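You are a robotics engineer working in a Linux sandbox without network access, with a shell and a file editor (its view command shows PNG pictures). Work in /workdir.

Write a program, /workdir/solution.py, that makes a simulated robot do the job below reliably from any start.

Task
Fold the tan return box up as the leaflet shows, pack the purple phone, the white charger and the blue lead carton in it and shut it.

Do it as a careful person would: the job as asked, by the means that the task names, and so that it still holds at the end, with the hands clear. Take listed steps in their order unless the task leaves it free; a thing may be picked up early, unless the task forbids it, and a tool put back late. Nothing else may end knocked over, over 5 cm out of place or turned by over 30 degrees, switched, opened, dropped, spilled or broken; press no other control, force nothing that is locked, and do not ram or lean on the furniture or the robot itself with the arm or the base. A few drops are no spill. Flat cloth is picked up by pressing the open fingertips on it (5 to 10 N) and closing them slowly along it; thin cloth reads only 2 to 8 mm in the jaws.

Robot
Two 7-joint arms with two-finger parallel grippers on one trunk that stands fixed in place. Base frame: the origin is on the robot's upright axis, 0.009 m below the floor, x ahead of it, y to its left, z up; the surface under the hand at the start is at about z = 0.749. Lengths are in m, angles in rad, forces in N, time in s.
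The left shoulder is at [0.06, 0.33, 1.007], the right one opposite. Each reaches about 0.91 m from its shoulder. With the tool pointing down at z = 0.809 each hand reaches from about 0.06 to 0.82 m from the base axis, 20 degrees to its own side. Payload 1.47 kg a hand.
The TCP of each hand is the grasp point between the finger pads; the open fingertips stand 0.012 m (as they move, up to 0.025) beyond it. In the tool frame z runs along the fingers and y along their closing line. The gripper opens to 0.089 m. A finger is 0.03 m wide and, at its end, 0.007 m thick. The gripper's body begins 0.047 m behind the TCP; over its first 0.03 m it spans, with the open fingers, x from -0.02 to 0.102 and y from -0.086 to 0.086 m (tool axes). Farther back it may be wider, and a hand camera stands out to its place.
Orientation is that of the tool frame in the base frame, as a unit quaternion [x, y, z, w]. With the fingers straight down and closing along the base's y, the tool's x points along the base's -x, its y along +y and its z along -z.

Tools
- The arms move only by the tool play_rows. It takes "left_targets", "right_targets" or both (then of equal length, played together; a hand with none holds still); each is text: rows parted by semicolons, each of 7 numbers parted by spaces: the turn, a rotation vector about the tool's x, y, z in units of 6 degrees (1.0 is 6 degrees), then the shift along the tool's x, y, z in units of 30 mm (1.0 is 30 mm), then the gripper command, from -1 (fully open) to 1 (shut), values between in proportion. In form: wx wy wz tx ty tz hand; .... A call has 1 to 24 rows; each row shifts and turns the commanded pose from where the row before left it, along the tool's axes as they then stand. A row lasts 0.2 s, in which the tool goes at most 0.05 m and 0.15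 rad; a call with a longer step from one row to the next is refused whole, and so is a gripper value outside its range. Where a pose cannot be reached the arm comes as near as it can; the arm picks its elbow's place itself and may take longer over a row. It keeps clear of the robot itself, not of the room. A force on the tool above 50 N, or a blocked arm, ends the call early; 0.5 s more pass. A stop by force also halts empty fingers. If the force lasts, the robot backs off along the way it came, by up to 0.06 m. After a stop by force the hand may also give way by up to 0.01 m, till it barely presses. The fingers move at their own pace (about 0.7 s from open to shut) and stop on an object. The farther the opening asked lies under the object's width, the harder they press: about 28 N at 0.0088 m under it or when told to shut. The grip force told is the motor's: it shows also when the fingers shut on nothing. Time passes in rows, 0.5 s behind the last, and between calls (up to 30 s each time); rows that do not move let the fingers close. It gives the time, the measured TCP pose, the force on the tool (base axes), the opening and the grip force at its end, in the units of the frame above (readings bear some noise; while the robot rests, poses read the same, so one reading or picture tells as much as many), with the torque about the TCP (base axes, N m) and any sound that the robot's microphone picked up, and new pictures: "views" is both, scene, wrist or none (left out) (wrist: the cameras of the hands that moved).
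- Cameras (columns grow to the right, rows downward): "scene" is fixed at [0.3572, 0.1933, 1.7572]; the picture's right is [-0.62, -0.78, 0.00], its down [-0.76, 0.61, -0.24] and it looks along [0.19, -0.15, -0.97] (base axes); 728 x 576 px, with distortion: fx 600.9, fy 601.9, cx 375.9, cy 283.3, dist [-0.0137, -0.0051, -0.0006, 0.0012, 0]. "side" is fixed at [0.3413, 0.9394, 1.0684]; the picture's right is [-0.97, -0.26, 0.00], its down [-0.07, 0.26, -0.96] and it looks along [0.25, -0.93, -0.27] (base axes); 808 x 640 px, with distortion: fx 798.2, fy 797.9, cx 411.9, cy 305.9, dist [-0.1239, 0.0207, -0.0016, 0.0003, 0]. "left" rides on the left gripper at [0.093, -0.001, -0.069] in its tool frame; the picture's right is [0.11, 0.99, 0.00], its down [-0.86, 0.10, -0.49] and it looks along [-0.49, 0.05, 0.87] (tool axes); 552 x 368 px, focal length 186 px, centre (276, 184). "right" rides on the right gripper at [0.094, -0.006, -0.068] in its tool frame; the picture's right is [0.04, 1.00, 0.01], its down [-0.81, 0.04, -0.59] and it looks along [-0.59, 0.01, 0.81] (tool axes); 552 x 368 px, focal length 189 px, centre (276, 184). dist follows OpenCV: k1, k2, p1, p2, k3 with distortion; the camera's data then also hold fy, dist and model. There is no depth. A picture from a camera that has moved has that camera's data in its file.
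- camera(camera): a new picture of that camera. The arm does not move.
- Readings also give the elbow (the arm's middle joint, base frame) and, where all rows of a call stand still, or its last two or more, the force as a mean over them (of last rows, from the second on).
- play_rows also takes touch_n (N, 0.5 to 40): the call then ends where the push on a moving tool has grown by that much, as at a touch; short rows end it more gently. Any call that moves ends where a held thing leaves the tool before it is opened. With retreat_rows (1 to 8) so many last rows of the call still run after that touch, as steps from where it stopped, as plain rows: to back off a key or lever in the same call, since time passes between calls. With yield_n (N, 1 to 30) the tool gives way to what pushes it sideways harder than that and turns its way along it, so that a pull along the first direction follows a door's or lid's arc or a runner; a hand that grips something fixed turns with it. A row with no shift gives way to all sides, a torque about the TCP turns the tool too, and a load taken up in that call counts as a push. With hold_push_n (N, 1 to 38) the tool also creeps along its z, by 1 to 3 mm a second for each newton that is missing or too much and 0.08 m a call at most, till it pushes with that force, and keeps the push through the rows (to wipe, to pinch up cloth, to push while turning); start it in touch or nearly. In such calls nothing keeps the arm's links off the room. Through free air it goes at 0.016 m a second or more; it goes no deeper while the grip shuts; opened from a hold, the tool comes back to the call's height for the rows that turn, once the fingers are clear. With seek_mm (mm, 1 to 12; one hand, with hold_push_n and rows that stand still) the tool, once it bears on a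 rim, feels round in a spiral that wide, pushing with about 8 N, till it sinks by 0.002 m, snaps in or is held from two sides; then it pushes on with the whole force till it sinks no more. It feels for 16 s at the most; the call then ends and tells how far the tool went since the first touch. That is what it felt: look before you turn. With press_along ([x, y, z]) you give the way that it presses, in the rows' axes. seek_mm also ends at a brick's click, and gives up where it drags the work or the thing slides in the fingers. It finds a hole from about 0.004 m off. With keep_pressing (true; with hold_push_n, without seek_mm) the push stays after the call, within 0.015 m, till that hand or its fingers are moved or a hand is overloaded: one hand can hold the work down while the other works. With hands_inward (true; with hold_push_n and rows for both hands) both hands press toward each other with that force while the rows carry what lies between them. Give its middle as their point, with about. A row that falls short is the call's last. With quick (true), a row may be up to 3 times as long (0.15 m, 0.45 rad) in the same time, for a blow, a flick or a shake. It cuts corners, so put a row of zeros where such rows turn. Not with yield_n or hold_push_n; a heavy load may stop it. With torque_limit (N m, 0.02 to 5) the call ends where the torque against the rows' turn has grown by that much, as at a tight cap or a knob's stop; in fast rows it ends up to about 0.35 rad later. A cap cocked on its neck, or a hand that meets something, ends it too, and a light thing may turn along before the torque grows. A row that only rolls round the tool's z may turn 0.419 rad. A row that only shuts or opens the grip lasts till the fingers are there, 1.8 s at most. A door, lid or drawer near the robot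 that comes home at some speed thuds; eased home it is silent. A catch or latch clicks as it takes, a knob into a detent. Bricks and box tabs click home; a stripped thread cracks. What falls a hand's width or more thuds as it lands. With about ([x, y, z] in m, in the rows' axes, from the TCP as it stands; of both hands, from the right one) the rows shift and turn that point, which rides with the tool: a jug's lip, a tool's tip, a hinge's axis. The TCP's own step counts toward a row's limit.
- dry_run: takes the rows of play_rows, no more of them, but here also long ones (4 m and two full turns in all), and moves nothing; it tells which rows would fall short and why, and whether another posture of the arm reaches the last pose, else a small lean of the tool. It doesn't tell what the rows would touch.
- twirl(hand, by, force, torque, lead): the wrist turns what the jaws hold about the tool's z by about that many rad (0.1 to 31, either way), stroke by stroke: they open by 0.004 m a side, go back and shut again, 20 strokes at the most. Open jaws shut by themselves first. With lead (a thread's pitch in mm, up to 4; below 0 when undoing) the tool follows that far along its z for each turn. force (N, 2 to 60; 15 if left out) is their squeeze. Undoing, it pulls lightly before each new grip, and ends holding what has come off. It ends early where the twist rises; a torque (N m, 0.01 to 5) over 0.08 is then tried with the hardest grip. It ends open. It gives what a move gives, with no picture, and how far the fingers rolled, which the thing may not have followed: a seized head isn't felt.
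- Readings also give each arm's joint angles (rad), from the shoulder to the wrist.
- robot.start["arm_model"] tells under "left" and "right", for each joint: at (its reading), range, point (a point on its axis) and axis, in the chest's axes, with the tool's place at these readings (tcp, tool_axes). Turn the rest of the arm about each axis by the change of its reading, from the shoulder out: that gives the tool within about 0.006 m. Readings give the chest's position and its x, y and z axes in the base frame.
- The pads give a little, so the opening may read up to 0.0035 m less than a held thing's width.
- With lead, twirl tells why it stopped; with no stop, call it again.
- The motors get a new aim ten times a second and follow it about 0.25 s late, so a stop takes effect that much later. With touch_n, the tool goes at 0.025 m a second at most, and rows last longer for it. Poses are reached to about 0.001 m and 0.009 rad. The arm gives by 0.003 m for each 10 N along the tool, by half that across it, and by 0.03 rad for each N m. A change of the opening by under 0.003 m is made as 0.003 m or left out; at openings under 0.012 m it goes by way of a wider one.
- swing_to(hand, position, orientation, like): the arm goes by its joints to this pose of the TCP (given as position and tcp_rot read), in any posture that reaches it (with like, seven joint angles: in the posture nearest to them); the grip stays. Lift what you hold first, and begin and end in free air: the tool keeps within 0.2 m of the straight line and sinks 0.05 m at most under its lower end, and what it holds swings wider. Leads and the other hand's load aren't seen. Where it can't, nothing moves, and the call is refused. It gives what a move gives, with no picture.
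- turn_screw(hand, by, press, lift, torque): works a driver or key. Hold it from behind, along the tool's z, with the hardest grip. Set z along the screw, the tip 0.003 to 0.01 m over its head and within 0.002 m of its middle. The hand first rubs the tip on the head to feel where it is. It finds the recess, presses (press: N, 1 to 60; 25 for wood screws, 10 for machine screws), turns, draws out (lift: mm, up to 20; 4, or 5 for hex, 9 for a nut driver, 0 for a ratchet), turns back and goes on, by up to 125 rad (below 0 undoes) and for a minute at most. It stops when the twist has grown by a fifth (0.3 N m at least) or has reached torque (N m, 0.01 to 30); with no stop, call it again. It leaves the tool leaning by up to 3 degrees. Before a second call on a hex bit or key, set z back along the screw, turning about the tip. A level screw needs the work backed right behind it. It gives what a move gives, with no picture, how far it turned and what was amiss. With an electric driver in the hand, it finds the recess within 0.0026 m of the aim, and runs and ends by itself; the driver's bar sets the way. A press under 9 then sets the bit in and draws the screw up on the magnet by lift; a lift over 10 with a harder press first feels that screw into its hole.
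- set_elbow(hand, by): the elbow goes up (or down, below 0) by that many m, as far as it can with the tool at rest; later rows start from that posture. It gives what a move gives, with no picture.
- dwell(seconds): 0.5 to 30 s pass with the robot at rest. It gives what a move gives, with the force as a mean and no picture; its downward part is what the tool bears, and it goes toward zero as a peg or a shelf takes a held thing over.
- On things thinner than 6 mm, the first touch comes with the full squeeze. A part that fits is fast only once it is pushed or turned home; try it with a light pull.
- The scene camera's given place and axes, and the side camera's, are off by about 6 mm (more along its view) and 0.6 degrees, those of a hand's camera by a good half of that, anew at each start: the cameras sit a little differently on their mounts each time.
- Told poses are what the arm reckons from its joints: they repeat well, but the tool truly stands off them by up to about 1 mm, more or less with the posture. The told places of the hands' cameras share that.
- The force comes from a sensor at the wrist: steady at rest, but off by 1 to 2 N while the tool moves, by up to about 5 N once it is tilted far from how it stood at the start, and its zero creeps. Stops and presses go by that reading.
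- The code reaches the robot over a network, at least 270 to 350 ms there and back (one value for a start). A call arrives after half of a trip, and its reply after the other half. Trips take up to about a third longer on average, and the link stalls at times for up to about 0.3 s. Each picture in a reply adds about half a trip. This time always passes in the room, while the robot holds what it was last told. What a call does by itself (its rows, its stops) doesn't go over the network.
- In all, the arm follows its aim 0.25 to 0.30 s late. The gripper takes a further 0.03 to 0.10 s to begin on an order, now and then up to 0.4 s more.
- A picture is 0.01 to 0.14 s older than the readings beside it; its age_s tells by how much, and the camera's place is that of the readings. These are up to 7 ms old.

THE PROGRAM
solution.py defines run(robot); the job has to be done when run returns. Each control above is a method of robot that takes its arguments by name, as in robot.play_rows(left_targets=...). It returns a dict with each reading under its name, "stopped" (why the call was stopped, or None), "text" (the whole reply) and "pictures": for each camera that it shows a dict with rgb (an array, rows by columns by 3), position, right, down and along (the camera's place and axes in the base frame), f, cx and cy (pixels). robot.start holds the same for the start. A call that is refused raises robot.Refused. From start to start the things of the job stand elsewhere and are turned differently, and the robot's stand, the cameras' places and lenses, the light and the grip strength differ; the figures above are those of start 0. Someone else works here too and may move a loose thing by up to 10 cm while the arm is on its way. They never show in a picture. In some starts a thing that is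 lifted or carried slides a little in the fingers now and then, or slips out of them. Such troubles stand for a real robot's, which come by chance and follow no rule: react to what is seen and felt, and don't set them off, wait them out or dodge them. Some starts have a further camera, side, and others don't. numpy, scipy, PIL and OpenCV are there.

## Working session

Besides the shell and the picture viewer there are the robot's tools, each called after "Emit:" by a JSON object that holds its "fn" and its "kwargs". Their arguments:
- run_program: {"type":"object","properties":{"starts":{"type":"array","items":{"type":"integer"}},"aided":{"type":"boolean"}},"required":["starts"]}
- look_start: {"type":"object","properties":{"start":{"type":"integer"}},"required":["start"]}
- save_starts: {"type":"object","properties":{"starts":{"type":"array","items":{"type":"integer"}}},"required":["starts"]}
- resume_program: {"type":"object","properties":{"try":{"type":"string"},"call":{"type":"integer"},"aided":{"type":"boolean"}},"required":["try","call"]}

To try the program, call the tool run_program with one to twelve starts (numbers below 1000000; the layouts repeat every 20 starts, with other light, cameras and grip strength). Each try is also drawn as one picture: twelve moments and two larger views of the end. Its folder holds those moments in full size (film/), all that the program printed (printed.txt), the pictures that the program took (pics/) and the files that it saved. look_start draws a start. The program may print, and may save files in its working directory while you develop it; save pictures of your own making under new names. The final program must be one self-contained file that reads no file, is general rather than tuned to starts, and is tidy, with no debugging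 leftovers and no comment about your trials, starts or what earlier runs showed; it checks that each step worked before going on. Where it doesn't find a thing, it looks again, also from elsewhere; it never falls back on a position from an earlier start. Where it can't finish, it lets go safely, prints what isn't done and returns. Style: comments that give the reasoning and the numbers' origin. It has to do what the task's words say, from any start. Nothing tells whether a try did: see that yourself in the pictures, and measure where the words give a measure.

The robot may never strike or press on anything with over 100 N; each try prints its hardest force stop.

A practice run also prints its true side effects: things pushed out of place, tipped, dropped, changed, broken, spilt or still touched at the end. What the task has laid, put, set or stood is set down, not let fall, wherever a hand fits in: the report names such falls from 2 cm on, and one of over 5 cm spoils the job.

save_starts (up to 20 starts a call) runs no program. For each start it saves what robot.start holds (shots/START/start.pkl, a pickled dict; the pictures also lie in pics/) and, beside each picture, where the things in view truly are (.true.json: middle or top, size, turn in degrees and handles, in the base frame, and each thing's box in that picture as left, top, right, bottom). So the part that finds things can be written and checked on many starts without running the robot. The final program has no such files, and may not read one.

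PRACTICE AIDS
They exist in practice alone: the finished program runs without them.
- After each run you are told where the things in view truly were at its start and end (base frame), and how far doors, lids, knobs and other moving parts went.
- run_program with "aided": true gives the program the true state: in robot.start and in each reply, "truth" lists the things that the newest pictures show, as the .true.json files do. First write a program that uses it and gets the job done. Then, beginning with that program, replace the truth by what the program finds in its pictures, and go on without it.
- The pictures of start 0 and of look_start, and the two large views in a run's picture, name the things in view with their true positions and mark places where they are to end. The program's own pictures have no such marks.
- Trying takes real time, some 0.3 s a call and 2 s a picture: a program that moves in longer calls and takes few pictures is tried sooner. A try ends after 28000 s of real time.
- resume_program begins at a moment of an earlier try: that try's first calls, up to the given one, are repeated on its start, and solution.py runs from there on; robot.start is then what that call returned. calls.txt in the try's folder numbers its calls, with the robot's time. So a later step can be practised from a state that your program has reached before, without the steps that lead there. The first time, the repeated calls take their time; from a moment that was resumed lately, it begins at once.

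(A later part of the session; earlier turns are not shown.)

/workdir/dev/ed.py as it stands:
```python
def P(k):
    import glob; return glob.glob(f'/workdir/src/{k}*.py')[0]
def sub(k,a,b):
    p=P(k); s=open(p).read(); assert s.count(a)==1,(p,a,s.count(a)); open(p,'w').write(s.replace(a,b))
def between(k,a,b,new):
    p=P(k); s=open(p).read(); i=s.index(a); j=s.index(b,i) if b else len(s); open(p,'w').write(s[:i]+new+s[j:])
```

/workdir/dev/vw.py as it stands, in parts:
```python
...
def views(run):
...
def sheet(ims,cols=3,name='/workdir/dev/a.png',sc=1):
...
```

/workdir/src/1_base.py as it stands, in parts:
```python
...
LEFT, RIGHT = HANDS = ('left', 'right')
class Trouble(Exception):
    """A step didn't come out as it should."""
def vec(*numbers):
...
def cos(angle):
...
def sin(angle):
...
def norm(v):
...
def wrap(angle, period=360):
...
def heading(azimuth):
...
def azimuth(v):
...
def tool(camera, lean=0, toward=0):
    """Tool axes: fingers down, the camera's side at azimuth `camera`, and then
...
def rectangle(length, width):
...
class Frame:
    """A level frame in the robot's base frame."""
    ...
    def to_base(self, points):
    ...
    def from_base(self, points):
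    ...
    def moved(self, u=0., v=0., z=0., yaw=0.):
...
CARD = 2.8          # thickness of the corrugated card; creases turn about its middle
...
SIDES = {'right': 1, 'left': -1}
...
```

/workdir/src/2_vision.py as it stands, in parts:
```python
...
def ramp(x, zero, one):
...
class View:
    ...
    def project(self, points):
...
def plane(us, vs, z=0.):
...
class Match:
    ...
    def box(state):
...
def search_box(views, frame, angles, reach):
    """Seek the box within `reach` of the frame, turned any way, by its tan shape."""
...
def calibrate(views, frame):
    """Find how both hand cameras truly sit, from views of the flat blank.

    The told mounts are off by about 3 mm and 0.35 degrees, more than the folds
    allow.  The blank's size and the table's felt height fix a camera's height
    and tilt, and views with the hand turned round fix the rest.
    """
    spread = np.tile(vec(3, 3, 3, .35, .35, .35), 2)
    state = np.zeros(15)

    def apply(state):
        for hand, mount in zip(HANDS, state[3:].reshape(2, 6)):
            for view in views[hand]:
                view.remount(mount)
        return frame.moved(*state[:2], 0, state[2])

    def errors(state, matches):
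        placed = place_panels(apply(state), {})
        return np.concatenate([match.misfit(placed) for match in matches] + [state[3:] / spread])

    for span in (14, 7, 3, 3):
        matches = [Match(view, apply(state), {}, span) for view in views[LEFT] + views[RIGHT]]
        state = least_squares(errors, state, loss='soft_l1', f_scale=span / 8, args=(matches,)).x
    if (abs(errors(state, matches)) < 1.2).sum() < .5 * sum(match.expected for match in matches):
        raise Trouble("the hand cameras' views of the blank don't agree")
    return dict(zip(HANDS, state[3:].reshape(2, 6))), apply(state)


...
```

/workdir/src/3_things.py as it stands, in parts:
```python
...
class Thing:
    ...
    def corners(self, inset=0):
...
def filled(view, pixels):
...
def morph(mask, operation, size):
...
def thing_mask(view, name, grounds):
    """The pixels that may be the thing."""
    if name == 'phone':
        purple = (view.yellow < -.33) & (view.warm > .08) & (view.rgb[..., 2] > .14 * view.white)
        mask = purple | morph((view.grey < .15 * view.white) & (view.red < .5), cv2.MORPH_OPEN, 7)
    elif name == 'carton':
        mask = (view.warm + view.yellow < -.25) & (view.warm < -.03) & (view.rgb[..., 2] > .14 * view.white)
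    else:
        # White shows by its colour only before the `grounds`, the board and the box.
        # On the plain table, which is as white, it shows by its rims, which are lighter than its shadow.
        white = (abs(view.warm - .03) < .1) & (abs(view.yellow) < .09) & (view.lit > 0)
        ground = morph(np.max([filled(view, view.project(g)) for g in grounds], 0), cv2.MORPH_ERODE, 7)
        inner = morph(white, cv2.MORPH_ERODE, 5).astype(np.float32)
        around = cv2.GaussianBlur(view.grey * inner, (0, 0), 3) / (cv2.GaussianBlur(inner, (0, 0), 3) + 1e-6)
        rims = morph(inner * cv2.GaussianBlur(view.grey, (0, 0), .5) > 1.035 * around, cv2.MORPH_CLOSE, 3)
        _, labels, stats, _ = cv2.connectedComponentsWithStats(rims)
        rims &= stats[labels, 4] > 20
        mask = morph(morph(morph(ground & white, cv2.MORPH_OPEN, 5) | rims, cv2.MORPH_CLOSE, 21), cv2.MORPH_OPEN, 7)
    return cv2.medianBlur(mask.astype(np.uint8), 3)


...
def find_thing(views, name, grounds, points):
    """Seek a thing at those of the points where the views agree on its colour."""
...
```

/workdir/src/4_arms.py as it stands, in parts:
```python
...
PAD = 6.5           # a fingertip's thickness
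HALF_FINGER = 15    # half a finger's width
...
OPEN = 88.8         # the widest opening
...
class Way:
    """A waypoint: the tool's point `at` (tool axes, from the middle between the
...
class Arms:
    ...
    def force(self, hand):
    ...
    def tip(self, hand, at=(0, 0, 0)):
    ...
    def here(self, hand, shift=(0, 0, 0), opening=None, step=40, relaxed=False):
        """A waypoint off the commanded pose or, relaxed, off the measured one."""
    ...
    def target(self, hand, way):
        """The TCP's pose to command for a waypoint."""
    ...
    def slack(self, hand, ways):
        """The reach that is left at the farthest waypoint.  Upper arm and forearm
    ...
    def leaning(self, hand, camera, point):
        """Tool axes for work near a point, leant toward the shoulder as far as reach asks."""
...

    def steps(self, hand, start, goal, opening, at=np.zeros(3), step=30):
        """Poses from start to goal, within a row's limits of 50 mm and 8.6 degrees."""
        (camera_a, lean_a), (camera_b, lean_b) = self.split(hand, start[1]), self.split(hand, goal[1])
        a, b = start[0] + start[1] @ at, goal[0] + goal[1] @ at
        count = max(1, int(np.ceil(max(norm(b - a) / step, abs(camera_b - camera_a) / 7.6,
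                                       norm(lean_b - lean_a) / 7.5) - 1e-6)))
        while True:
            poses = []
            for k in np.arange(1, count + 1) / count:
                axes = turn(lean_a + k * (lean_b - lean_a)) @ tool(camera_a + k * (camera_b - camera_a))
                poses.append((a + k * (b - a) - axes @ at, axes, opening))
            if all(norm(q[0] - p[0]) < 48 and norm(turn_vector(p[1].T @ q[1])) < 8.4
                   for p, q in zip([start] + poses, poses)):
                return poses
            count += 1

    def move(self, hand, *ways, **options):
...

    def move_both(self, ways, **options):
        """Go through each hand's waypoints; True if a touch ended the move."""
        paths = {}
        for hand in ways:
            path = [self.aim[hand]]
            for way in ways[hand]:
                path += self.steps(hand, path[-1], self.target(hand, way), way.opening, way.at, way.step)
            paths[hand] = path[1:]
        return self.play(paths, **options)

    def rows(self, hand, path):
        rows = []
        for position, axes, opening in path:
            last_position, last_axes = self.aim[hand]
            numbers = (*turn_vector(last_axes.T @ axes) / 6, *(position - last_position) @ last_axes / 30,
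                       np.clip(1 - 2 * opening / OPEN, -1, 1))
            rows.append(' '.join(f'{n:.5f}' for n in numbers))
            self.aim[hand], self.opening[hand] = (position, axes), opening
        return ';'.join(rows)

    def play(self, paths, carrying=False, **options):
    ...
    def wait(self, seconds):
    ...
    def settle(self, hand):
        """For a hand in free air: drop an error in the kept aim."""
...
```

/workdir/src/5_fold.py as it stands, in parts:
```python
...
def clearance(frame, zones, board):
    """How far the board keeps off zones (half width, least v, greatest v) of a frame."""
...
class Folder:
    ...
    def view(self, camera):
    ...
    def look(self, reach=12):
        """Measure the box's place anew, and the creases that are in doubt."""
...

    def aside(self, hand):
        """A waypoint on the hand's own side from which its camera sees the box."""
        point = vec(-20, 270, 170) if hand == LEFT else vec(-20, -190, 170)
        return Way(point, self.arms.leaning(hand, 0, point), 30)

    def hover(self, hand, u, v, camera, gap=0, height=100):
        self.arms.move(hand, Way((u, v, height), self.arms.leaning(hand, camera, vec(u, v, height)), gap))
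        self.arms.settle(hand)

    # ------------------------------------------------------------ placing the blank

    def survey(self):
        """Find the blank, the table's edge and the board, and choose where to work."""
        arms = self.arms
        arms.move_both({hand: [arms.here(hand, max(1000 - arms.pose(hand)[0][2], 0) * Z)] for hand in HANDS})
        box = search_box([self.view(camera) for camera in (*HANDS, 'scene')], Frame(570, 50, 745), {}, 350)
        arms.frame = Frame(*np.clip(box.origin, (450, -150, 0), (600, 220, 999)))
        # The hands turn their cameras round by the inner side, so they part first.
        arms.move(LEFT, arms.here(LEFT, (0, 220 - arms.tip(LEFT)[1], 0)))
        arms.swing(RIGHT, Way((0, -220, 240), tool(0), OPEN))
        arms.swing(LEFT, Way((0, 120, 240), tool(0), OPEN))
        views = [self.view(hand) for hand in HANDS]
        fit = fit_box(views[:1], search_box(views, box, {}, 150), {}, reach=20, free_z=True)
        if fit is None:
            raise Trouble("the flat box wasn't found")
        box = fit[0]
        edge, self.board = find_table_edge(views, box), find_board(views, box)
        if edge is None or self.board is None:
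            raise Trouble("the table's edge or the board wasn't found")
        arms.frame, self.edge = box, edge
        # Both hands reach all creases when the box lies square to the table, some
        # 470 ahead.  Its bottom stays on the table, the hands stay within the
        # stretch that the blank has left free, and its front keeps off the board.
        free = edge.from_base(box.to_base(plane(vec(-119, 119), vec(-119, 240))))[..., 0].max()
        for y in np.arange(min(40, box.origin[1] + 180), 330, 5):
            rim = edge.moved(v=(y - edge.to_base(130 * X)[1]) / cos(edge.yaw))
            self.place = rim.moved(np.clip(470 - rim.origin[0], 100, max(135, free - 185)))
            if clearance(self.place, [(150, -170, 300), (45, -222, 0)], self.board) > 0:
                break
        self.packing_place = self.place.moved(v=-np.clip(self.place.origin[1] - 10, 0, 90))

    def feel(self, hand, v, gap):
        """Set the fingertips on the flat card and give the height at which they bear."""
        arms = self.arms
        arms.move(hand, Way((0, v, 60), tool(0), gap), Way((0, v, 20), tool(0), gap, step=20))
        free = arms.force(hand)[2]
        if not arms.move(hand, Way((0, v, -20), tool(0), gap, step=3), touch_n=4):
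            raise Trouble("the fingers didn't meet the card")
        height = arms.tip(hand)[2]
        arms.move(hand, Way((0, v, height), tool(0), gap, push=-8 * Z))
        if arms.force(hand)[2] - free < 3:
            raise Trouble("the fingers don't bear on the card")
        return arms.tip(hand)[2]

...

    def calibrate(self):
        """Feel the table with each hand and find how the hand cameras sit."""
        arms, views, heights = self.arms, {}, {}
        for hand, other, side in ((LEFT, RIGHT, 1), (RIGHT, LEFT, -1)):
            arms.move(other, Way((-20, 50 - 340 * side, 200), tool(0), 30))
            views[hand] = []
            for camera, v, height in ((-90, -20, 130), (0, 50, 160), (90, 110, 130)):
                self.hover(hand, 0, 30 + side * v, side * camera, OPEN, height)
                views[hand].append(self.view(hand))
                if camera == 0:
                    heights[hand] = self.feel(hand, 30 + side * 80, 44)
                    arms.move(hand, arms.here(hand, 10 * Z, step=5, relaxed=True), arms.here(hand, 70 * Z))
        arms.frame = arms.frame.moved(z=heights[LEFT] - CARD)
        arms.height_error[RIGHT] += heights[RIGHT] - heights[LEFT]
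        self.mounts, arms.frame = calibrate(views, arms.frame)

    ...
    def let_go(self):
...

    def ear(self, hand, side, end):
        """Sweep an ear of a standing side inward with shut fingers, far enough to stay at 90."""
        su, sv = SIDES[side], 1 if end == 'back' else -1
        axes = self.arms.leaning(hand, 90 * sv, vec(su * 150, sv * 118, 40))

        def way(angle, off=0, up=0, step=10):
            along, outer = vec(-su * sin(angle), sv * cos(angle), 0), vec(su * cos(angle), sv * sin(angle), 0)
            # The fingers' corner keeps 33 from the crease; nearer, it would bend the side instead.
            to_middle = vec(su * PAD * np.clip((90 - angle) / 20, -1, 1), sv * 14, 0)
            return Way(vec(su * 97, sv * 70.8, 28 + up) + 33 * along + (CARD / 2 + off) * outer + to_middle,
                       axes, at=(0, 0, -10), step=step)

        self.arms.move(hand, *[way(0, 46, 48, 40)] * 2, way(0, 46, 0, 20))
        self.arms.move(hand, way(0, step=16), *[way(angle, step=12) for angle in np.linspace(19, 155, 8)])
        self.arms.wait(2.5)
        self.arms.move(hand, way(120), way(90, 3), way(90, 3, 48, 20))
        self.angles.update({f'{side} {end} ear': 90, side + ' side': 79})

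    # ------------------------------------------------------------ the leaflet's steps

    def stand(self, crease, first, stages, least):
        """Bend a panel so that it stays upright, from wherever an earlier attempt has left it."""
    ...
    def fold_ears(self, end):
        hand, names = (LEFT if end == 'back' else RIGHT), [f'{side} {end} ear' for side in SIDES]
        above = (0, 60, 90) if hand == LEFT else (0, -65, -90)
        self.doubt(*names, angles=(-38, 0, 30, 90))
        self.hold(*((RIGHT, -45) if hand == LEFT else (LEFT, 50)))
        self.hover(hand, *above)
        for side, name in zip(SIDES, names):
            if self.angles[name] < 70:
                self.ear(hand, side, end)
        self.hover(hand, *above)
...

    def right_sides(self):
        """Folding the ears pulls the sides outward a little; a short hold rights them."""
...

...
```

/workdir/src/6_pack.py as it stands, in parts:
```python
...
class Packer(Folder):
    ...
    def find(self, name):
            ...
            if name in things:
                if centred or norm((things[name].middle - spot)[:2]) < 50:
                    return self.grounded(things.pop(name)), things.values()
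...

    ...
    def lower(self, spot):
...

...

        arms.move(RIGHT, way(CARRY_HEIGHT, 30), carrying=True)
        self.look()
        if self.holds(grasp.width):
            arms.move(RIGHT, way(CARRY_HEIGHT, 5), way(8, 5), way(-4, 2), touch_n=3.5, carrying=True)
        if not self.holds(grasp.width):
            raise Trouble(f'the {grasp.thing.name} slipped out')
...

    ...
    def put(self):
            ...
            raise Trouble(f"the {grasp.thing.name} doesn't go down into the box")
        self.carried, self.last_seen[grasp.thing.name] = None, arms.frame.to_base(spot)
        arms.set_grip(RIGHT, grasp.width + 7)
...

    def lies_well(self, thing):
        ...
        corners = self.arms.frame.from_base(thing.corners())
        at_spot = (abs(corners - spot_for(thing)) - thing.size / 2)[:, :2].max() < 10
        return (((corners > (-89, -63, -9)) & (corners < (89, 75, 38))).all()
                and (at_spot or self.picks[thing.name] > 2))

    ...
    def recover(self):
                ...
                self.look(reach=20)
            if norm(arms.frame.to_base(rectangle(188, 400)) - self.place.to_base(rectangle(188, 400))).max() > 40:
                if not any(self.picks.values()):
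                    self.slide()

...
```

```bash
cd /workdir/dev && cat t6.py | head -20; cat t7.py; cat > t11.py <<'E'
"t11 run name n1 [n2..]: redo find from the 3 views starting at n"
import sys; from t4 import *
run,name=sys.argv[1:3]; R=views(run); ims=[]
for n in map(int,sys.argv[3:]):
    rs=[r for r in R if r['n']>=n][:3]; V=[mk(r) for r in rs]; fr=Frame(*rs[0]['frame']); floor=rectangle(188,146)
    G=[rs[0]['board'],fr.to_base(np.r_[floor,floor+40*Z])]; p=rs[0]['poses'][RIGHT][0]
    pts=plane(np.arange(p[0]-160,p[0]+200,4),np.arange(p[1]-220,p[1]+220,4),fr.origin[2]+18)
    t=find_thing(V,name,G,pts); T=[x for k,x in rs[-1]['T'].items() if name in k]
    print(n,t and (fr.from_base(t.middle),t.size,t.axes[2,2]),[fr.from_base(1000*vec(*x['centre'])) for x in T])
    for r,v in zip(rs,V):
        im=(255*(r['pic']['rgb']/255)**.75).astype(np.uint8); m=thing_mask(v,name,G); im[cv2.dilate(m,None)>m]=(0,255,0)
        if t:
            for q in v.project(t.corners()): cv2.circle(im,tuple(q.round().astype(int)),2,(255,0,0),-1)
        ims.append(im)
sheet(ims,3)
E
python3 t11.py 68.15 phone 278 296
```

```text
from vw import *
g=lib(); globals().update(g)
def mv(v): return View(v['pic'],v['cast'],v['mounts'].get(v['cam'],np.zeros(6)))
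if __name__=='__main__':
  ims=[]
  L=[[v for v in views(f'66.{s}') if v['where']==''][k] for s,k in ((21,1),(22,1),(23,0),(26,1),(28,2),(23,4),(23,5),(21,4))]+[v for v in views(64) if v['cam']=='right'][-4:-3]
  for v in L:
    w=mv(v); G=cv2.GaussianBlur(w.grey,(0,0),.8)
    op=cv2.morphologyEx(G,cv2.MORPH_OPEN,cv2.getStructuringElement(cv2.MORPH_ELLIPSE,(55,55)))
    grey=(abs(w.warm - .03) < .1) & (abs(w.yellow) < .09) & (w.lit > 0)
    m=cv2.morphologyEx((grey&(G>1.15*op)).astype(np.uint8),cv2.MORPH_OPEN,np.ones((5,5)))
    d=cv2.morphologyEx((w.grey<.16*w.white).astype(np.uint8),cv2.MORPH_OPEN,np.ones((5,5)))
    im=np.clip(w.rgb/w.white*170,0,255).astype(np.uint8)
    for mm,c in ((m,(0,255,0)),(d,(255,255,0))): cv2.drawContours(im,cv2.findContours(mm,cv2.RETR_LIST,cv2.CHAIN_APPROX_NONE)[0],-1,c,1)
    ims.append(im)
  sheet(ims,3,sc=.85)
import sys,time
from t6 import *
np.set_printoptions(precision=1,suppress=True,linewidth=200)
def draw(w,m,t,crop=90):
    im=np.clip(w.rgb/w.white*170,0,255).astype(np.uint8); im=cv2.resize(im,None,fx=2,fy=2); m2=cv2.resize(m,None,fx=2,fy=2,interpolation=0)
    cv2.drawContours(im,cv2.findContours(m2,cv2.RETR_LIST,cv2.CHAIN_APPROX_NONE)[0],-1,(0,255,0),1); c=np.array([552,368])
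    if t:
        P=(w.project(t.corners())*2+.5).round().astype(int); c=P.mean(0).astype(int)
        for i in range(8):
            for b in (1,2,4):
                if i&b: cv2.line(im,tuple(map(int,P[i])),tuple(map(int,P[i^b])),(255,255,0),1)
    c=np.clip(c,crop,(1104-crop,736-crop)); return im[c[1]-crop:c[1]+crop,c[0]-crop:c[0]+crop]
def test(V,name,ims,crop=90):
    W=[mv(v) for v in V]; v=V[-1]; f=Frame(*v['frame']); floor=rectangle(188,146); b=v['board'].copy(); b[:,2]=f.origin[2]+6
    G=[b,f.to_base(np.r_[floor,floor+40*Z])]; s=np.arange(-150.,150,4); pts=np.r_[v['poses']['right'][0][:2],f.origin[2]]+plane(s,s,18)
    t0=time.time(); t=find_thing(W,name,G,pts); T=[x for n,x in v['T'].items() if name in n][0]
    print(name,'%.1fs'%(time.time()-t0),None if not t else (t.middle-1000*vec(*T['centre']),t.up,'tilt %.0f'%np.degrees(np.arccos(t.axes[2,2])),'yaw %.0f/%.0f'%(azimuth(t.axes[:,0]),T['yaw']),'z',round(np.ptp(t.corners(2)[:,2]))+4,round(1000*np.ptp(T['foot_top_z'])),np.sort(t.size),sorted(round(1000*x) for x in T['size'])))
    ims+= [draw(w,thing_mask(w,name,G),t,crop) for w in W]
if __name__=='__main__':
  ims=[]
  for k,name in enumerate(('charger','phone','carton')):
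    for s in (21,22,23,26,28):
        test([dict(v,mounts=pickle.load(open('m66.pkl','rb'))[s]) for v in views(f'66.{s}') if v['where']==''][3*k:3*k+3],name,ims if name in sys.argv else [],70 if k==0 else 130)
  test([v for v in views(64) if v['cam']=='right'][-4:-1],'carton',ims if 'carton' in sys.argv else [],130)
  if ims: sheet(ims,6)
278 None [array([  2.9, -36.9,   8. ])]
296 (array([  2.7, -37.3,   9.3]), array([110.9,  51.9,   7.6]), np.float64(0.9999726380718135)) [array([  2.9, -36.9,   8. ])]
```

View /workdir/dev/a.png

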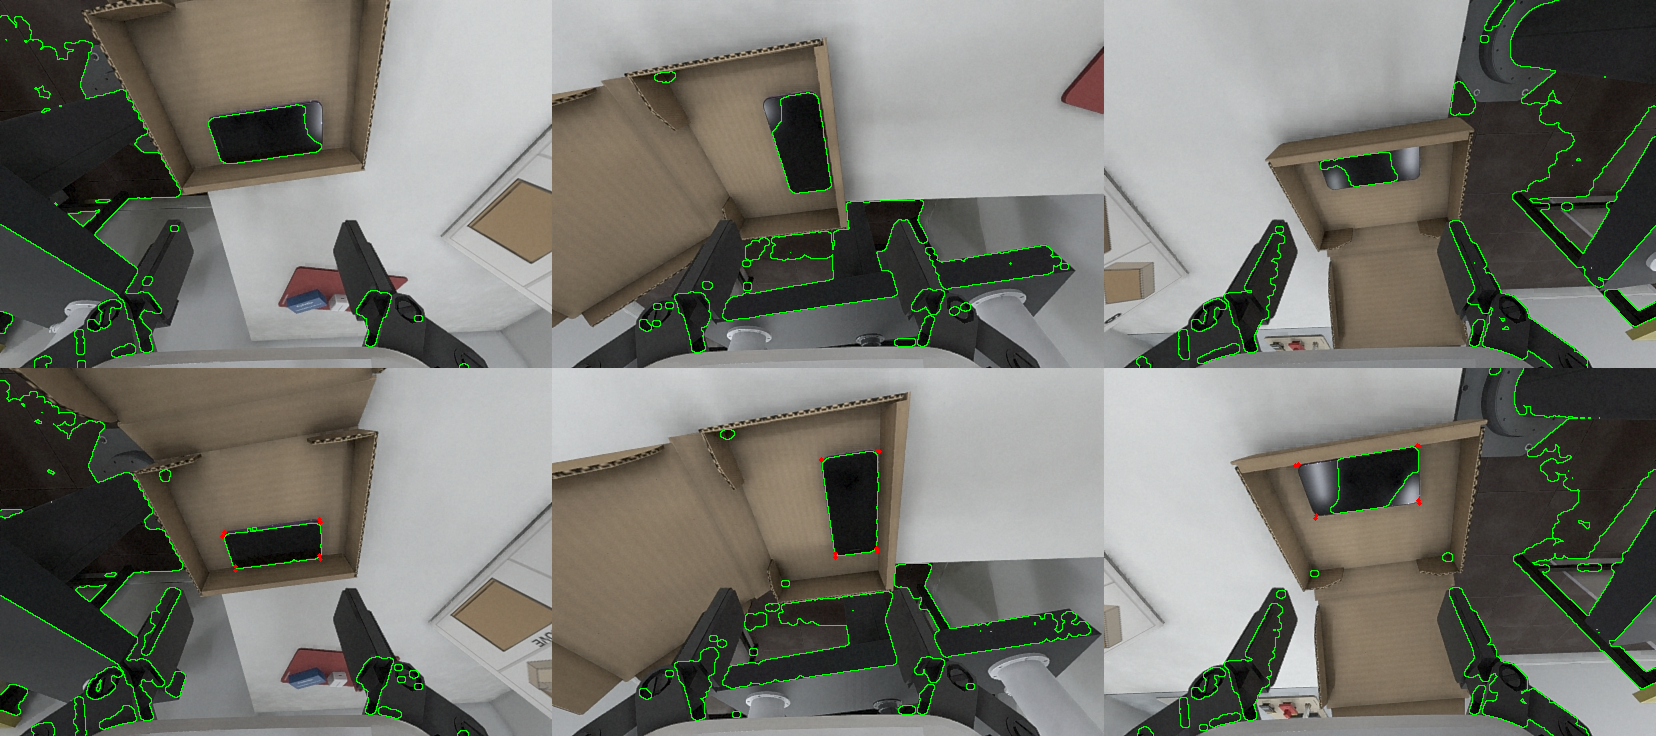

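```bash
cd /workdir && python3 - <<'E'
import sys; sys.path.insert(0,'dev')
from ed import *
# glare
between(3,'''    if name == 'phone':
        purple''',"    elif name == 'carton':",'''    board, box = [morph(filled(view, view.project(ground)), cv2.MORPH_ERODE, 7) for ground in grounds]
    if name == 'phone':
        # Its back is purple and its screen black, save for glare, which shows as grey in the tan box.
        purple = (view.yellow < -.33) & (view.warm > .08) & (view.rgb[..., 2] > .14 * view.white)
        screen = ((view.grey < .15 * view.white) & (view.red < .5)) | (box & (view.yellow < .08))
        mask = purple | morph(screen, cv2.MORPH_OPEN, 7)
''')
sub(3,"        ground = morph(np.max([filled(view, view.project(g)) for g in grounds], 0), cv2.MORPH_ERODE, 7)\n","")
sub(3,"        mask = morph(morph(morph(ground & white, cv2.MORPH_OPEN, 5) | rims, cv2.MORPH_CLOSE, 21), cv2.MORPH_OPEN, 7)\n",
"        mask = morph((board | box) & white, cv2.MORPH_OPEN, 5) | rims\n        mask = morph(morph(mask, cv2.MORPH_CLOSE, 21), cv2.MORPH_OPEN, 7)\n")
sub(3,'"""The pixels that may be the thing."""','"""The pixels that may be the thing; `grounds` holds the corners of the board and of the box."""')
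sub(3,"only before the `grounds`, the board and the box.","only before the board and the box.")
sub(2,"spread = np.tile(vec(3, 3, 3, .35, .35, .35), 2)","spread = np.tile(vec(4, 4, 4, .35, .35, .35), 2)")
sub(2,'''off by about 3 mm and 0.35 degrees, more than the folds
    allow.  The blank's size and the table's felt height fix a camera's height
    and tilt, and views with the hand turned round fix the rest.''','''off by about 4 mm and 0.35 degrees, more than the folds
    allow.  The blank's size and the table's felt height fix a camera's height
    and tilt, views from far apart its turn, and views with the hand turned
    round its shift.''')
sub(5,'''            for camera, v, height in ((-90, -20, 130), (0, 50, 160), (90, 110, 130)):
                self.hover(hand, 0, 30 + side * v, side * camera, OPEN, height)
                views[hand].append(self.view(hand))
                if camera == 0:
                    heights[hand] = self.feel(hand, 30 + side * 80, 44)
                    arms.move(hand, arms.here(hand, 10 * Z, step=5, relaxed=True), arms.here(hand, 70 * Z))
''','''            for camera, v, height in ((0, 210, 170), (-90, 40, 130), (0, -60, 130), (90, 40, 110)):
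                self.hover(hand, 0, 30 + side * v, side * camera, OPEN, height)
                views[hand].append(self.view(hand))
            heights[hand] = self.feel(hand, 30 + side * 60)
''')
between(5,"    def feel(self","    def calibrate(self",'''    def feel(self, hand, v):
        """Set the fingertips on the flat card and give the height at which they bear."""
        arms = self.arms

        def way(z, step, force=0):
            return Way((0, v, z), tool(0), 44, step=step, push=-force * Z)

        arms.move(hand, way(70, 40), way(20, 20))
        free = arms.force(hand)[2]
        if not arms.move(hand, way(-20, 3), touch_n=4):
            raise Trouble("the fingers didn't meet the card")
        arms.move(hand, way(arms.tip(hand)[2], 40, 8))
        if arms.force(hand)[2] - free < 3:
            raise Trouble("the fingers don't bear on the card")
        height = arms.tip(hand)[2]
        arms.move(hand, way(height + 3, 4), way(70, 40))
        return height

    def slide(self):
        """Slide the box to its place under both hands' shut fingertips.  The farther
        apart they press, the better they turn it against the table's friction."""
        arms, bent = self.arms, {name for name, angle in self.angles.items() if angle > 5}
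        spots = {LEFT: (190 if 'flap' in bent else 264) * Y, RIGHT: (-30 if 'wall top' in bent else -135) * Y}
        self.let_go()
        for count in range(4):
            arms.move_both({hand: [self.over(hand, vec(0, v, 150), 0)] for hand, v in ((LEFT, 150), (RIGHT, -110))})
            for hand in HANDS:
                arms.settle(hand)
            self.relocate()
            if norm((self.place.origin - arms.frame.origin)[:2]) < 10 and abs(wrap(self.place.yaw - arms.frame.yaw)) < 3:
                return
            if not count and not self.mounts:
                arms.frame = arms.frame.moved(z=self.feel(LEFT, 150) - CARD)
            path = self.slide_path(90 if 'inner wall' in bent else 158)
            arms.move_both({hand: [self.over(hand, spot + 80 * Z, 0)] for hand, spot in spots.items()})
            arms.move_both({hand: self.drag(hand, arms.frame.from_base([frame.to_base(spot) for frame in path]))
                            for hand, spot in spots.items()}, in_step=True)
            arms.frame = path[-1]
        raise Trouble("the box doesn't slide to its place")

    def slide_path(self, front):
        """The box's frames on the way, bowed away from the board as little as keeps off it."""
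        frame = self.arms.frame
        zones = [(132, 38 - front, 240), (95, -front, 280)]
        goal, yaw = frame.from_base(self.place.origin) * (1, 1, 0), wrap(self.place.yaw - frame.yaw)
        away = -heading(azimuth(frame.from_base(self.board.mean(0))))

        def path(bow):
            return [frame.moved(*k * goal + bow * min(k, 1 - k, .1) * 10 * away, yaw * ramp(k, .1, .9))
                    for k in np.linspace(0, 1, 11)]

        def room(bow):
            return min(clearance(place, zones, self.board) for place in path(bow)[1:])
        return path(max(range(0, 70, 10), key=lambda bow: min(room(bow), 15)))

    def drag(self, hand, points):
        """Waypoints that draw the card along the points: 12 N down, and 7 N ahead for the friction."""
        axes = min((self.arms.leaning(hand, 0, point) for point in points), key=lambda axes: -axes[2, 2])
        corner = vec(HALF_FINGER, 5, 0) * np.sign(-axes[2].round(3))

        def way(point, up, step, push=(0, 0, 0)):
            return Way(point + (CARD + up) * Z, axes, 0, corner, step, push)

        return [way(points[0], 6, 30), way(points[0], 0, 3), way(points[0], 0, 4, -12 * Z),
                *[way(b, 0, 18, 7 * heading(azimuth(b - a)) - 12 * Z) for a, b in zip(points, points[1:])],
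                way(points[-1], 0, 18, -12 * Z), way(points[-1], 3, 4), way(points[-1], 80, 40)]

''')
between(5,"    def aside(self","    # ------------------------------------------------------------ placing",'''    def relocate(self):
        """Look at the box, and seek it with all cameras if it has gone from its last place."""
        try:
            self.look()
        except Trouble:
            views = [self.view(camera) for camera in (*HANDS, 'scene')]
            self.arms.frame = search_box(views, self.arms.frame, self.angles, 150)
            self.look(reach=20)

    def over(self, hand, point, camera, gap=0):
        return Way(point, self.arms.leaning(hand, camera, point), gap)

    def aside(self, hand):
        """A waypoint on the hand's own side from which its camera sees the box."""
        return self.over(hand, vec(-20, 270 if hand == LEFT else -190, 170), 0, 30)

    def hover(self, hand, u, v, camera, gap=0, height=100):
        self.arms.move(hand, self.over(hand, vec(u, v, height), camera, gap))
        self.arms.settle(hand)

''')
between(6,'''            try:
                self.look()
            except Trouble:
                arms.frame = search''',"            if norm(arms.frame.to_base(rect","            self.relocate()\n")
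sub(6,"if not any(self.picks.values()):","if self.angles.get('back wall', 0) < 5:")
between(4,"    def move_both(self","    def rows(",'''    def move_both(self, ways, in_step=False, **options):
        """Go through each hand's waypoints, if asked in step; True if a touch ended the move."""
        paths = {hand: [self.aim[hand]] for hand in ways}
        for stage in itertools.zip_longest(*ways.values()):
            legs = {hand: (paths[hand][-1], self.target(hand, way), way.opening, way.at, way.step)
                    for hand, way in zip(ways, stage) if way}
            least = max(len(self.steps(hand, *leg)) for hand, leg in legs.items()) if in_step else 1
            for hand, leg in legs.items():
                paths[hand] += self.steps(hand, *leg, least)
        return self.play({hand: path[1:] for hand, path in paths.items()}, **options)

''')
sub(4,"at=np.zeros(3), step=30):","at=np.zeros(3), step=30, least=1):")
sub(4,"count = max(1, int(","count = max(least, int(")
sub(4,"                                       norm(lean_b - lean_a)","                                           norm(lean_b - lean_a)")
# place
sub(5,'''            if clearance(self.place, [(150, -170, 300), (45, -222, 0)], self.board) > 0:
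''','''            farthest = Way(box.from_base(self.place.to_base(137 * X)), tool(0, 10, edge.yaw - box.yaw), 0, 22 * X)
            if (clearance(self.place, [(150, -170, 300), (45, -222, 0)], self.board) > 0
                    and (arms.slack(LEFT, [farthest]) > 22 or y > 160)):
''')
sub(5,'''        # stretch that the blank has left free, and its front keeps off the board.
''','''        # stretch that the blank has left free, and its front keeps off the board.
        # Where that puts it far ahead, it goes to the left for the left hand's sake.
''')
# ears
between(5,"    def ear(self","        self.angles.update({f'{side} {end} ear'",'''    def ear(self, hand, side, end):
        """Sweep an ear of a standing side inward with shut fingers, far enough to stay at 90.

        They push low down and near the ear's end, or the side would give instead of the ear.
        """
        su, sv = SIDES[side], 1 if end == 'back' else -1
        axes = self.arms.leaning(hand, 0, vec(su * 150, sv * 112, 10))
        height = 17 + abs(axes[2, :2]) @ (HALF_FINGER, PAD)

        def way(angle, off=0, up=0, step=12):
            along, outer = vec(-su * sin(angle), sv * cos(angle), 0), vec(su * cos(angle), sv * sin(angle), 0)
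            # Before the right angle, the push passes from one corner of the fingers to the next.
            to_middle = vec(su * HALF_FINGER * (1 - 2 * ramp(angle, 45, 90)), sv * (4 + 8 * ramp(angle, 0, 40)), 0)
            return Way(vec(su * 94, sv * 70.8, height + up) + (39 - 2 * sv) * along + (CARD / 2 + off) * outer
                       + to_middle, axes, at=(0, 0, -10), step=step)

        self.arms.move(hand, way(0, 42, 55, 40), way(0, 42, step=20), way(0, step=15))
        self.arms.move(hand, *[way(angle) for angle in np.linspace(15, 155, 10)])
        self.arms.wait(2.5)
        self.arms.move(hand, way(125), way(95, 3), way(95, 3, 55, 20))
''')
between(5,"        self.hover(hand, *above)\n        for side, name","    def right_sides",'''        for _ in range(3):
            self.hover(hand, *above)
            self.look()
            sides = [side for side, name in zip(SIDES, names) if self.angles[name] < 70]
            if not sides:
                return
            for side in sides:
                self.ear(hand, side, end)
        raise Trouble(f"the {end} ears don't stay folded")

''')
# packing
sub(6,"None, arms.frame.to_base(spot)","None, arms.frame.origin")
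sub(6,'''[:, :2].max() < 10
        return (((corners > (-89, -63, -9)) & (corners < (89, 75, 38))).all()''','''[:, :2].max() < 18
        front = -70 if thing.height < 11 else -63       # the flap ends 10 over the bottom
        return (((corners > (-89, front, -9)) & (corners < (89, 75, 38))).all()''')
sub(6,"norm((things[name].middle - spot)[:2]) < 50:","norm((things[name].middle - spot)[:2]) < 65:")
E
./mk e1
```

```text
(no output)
```

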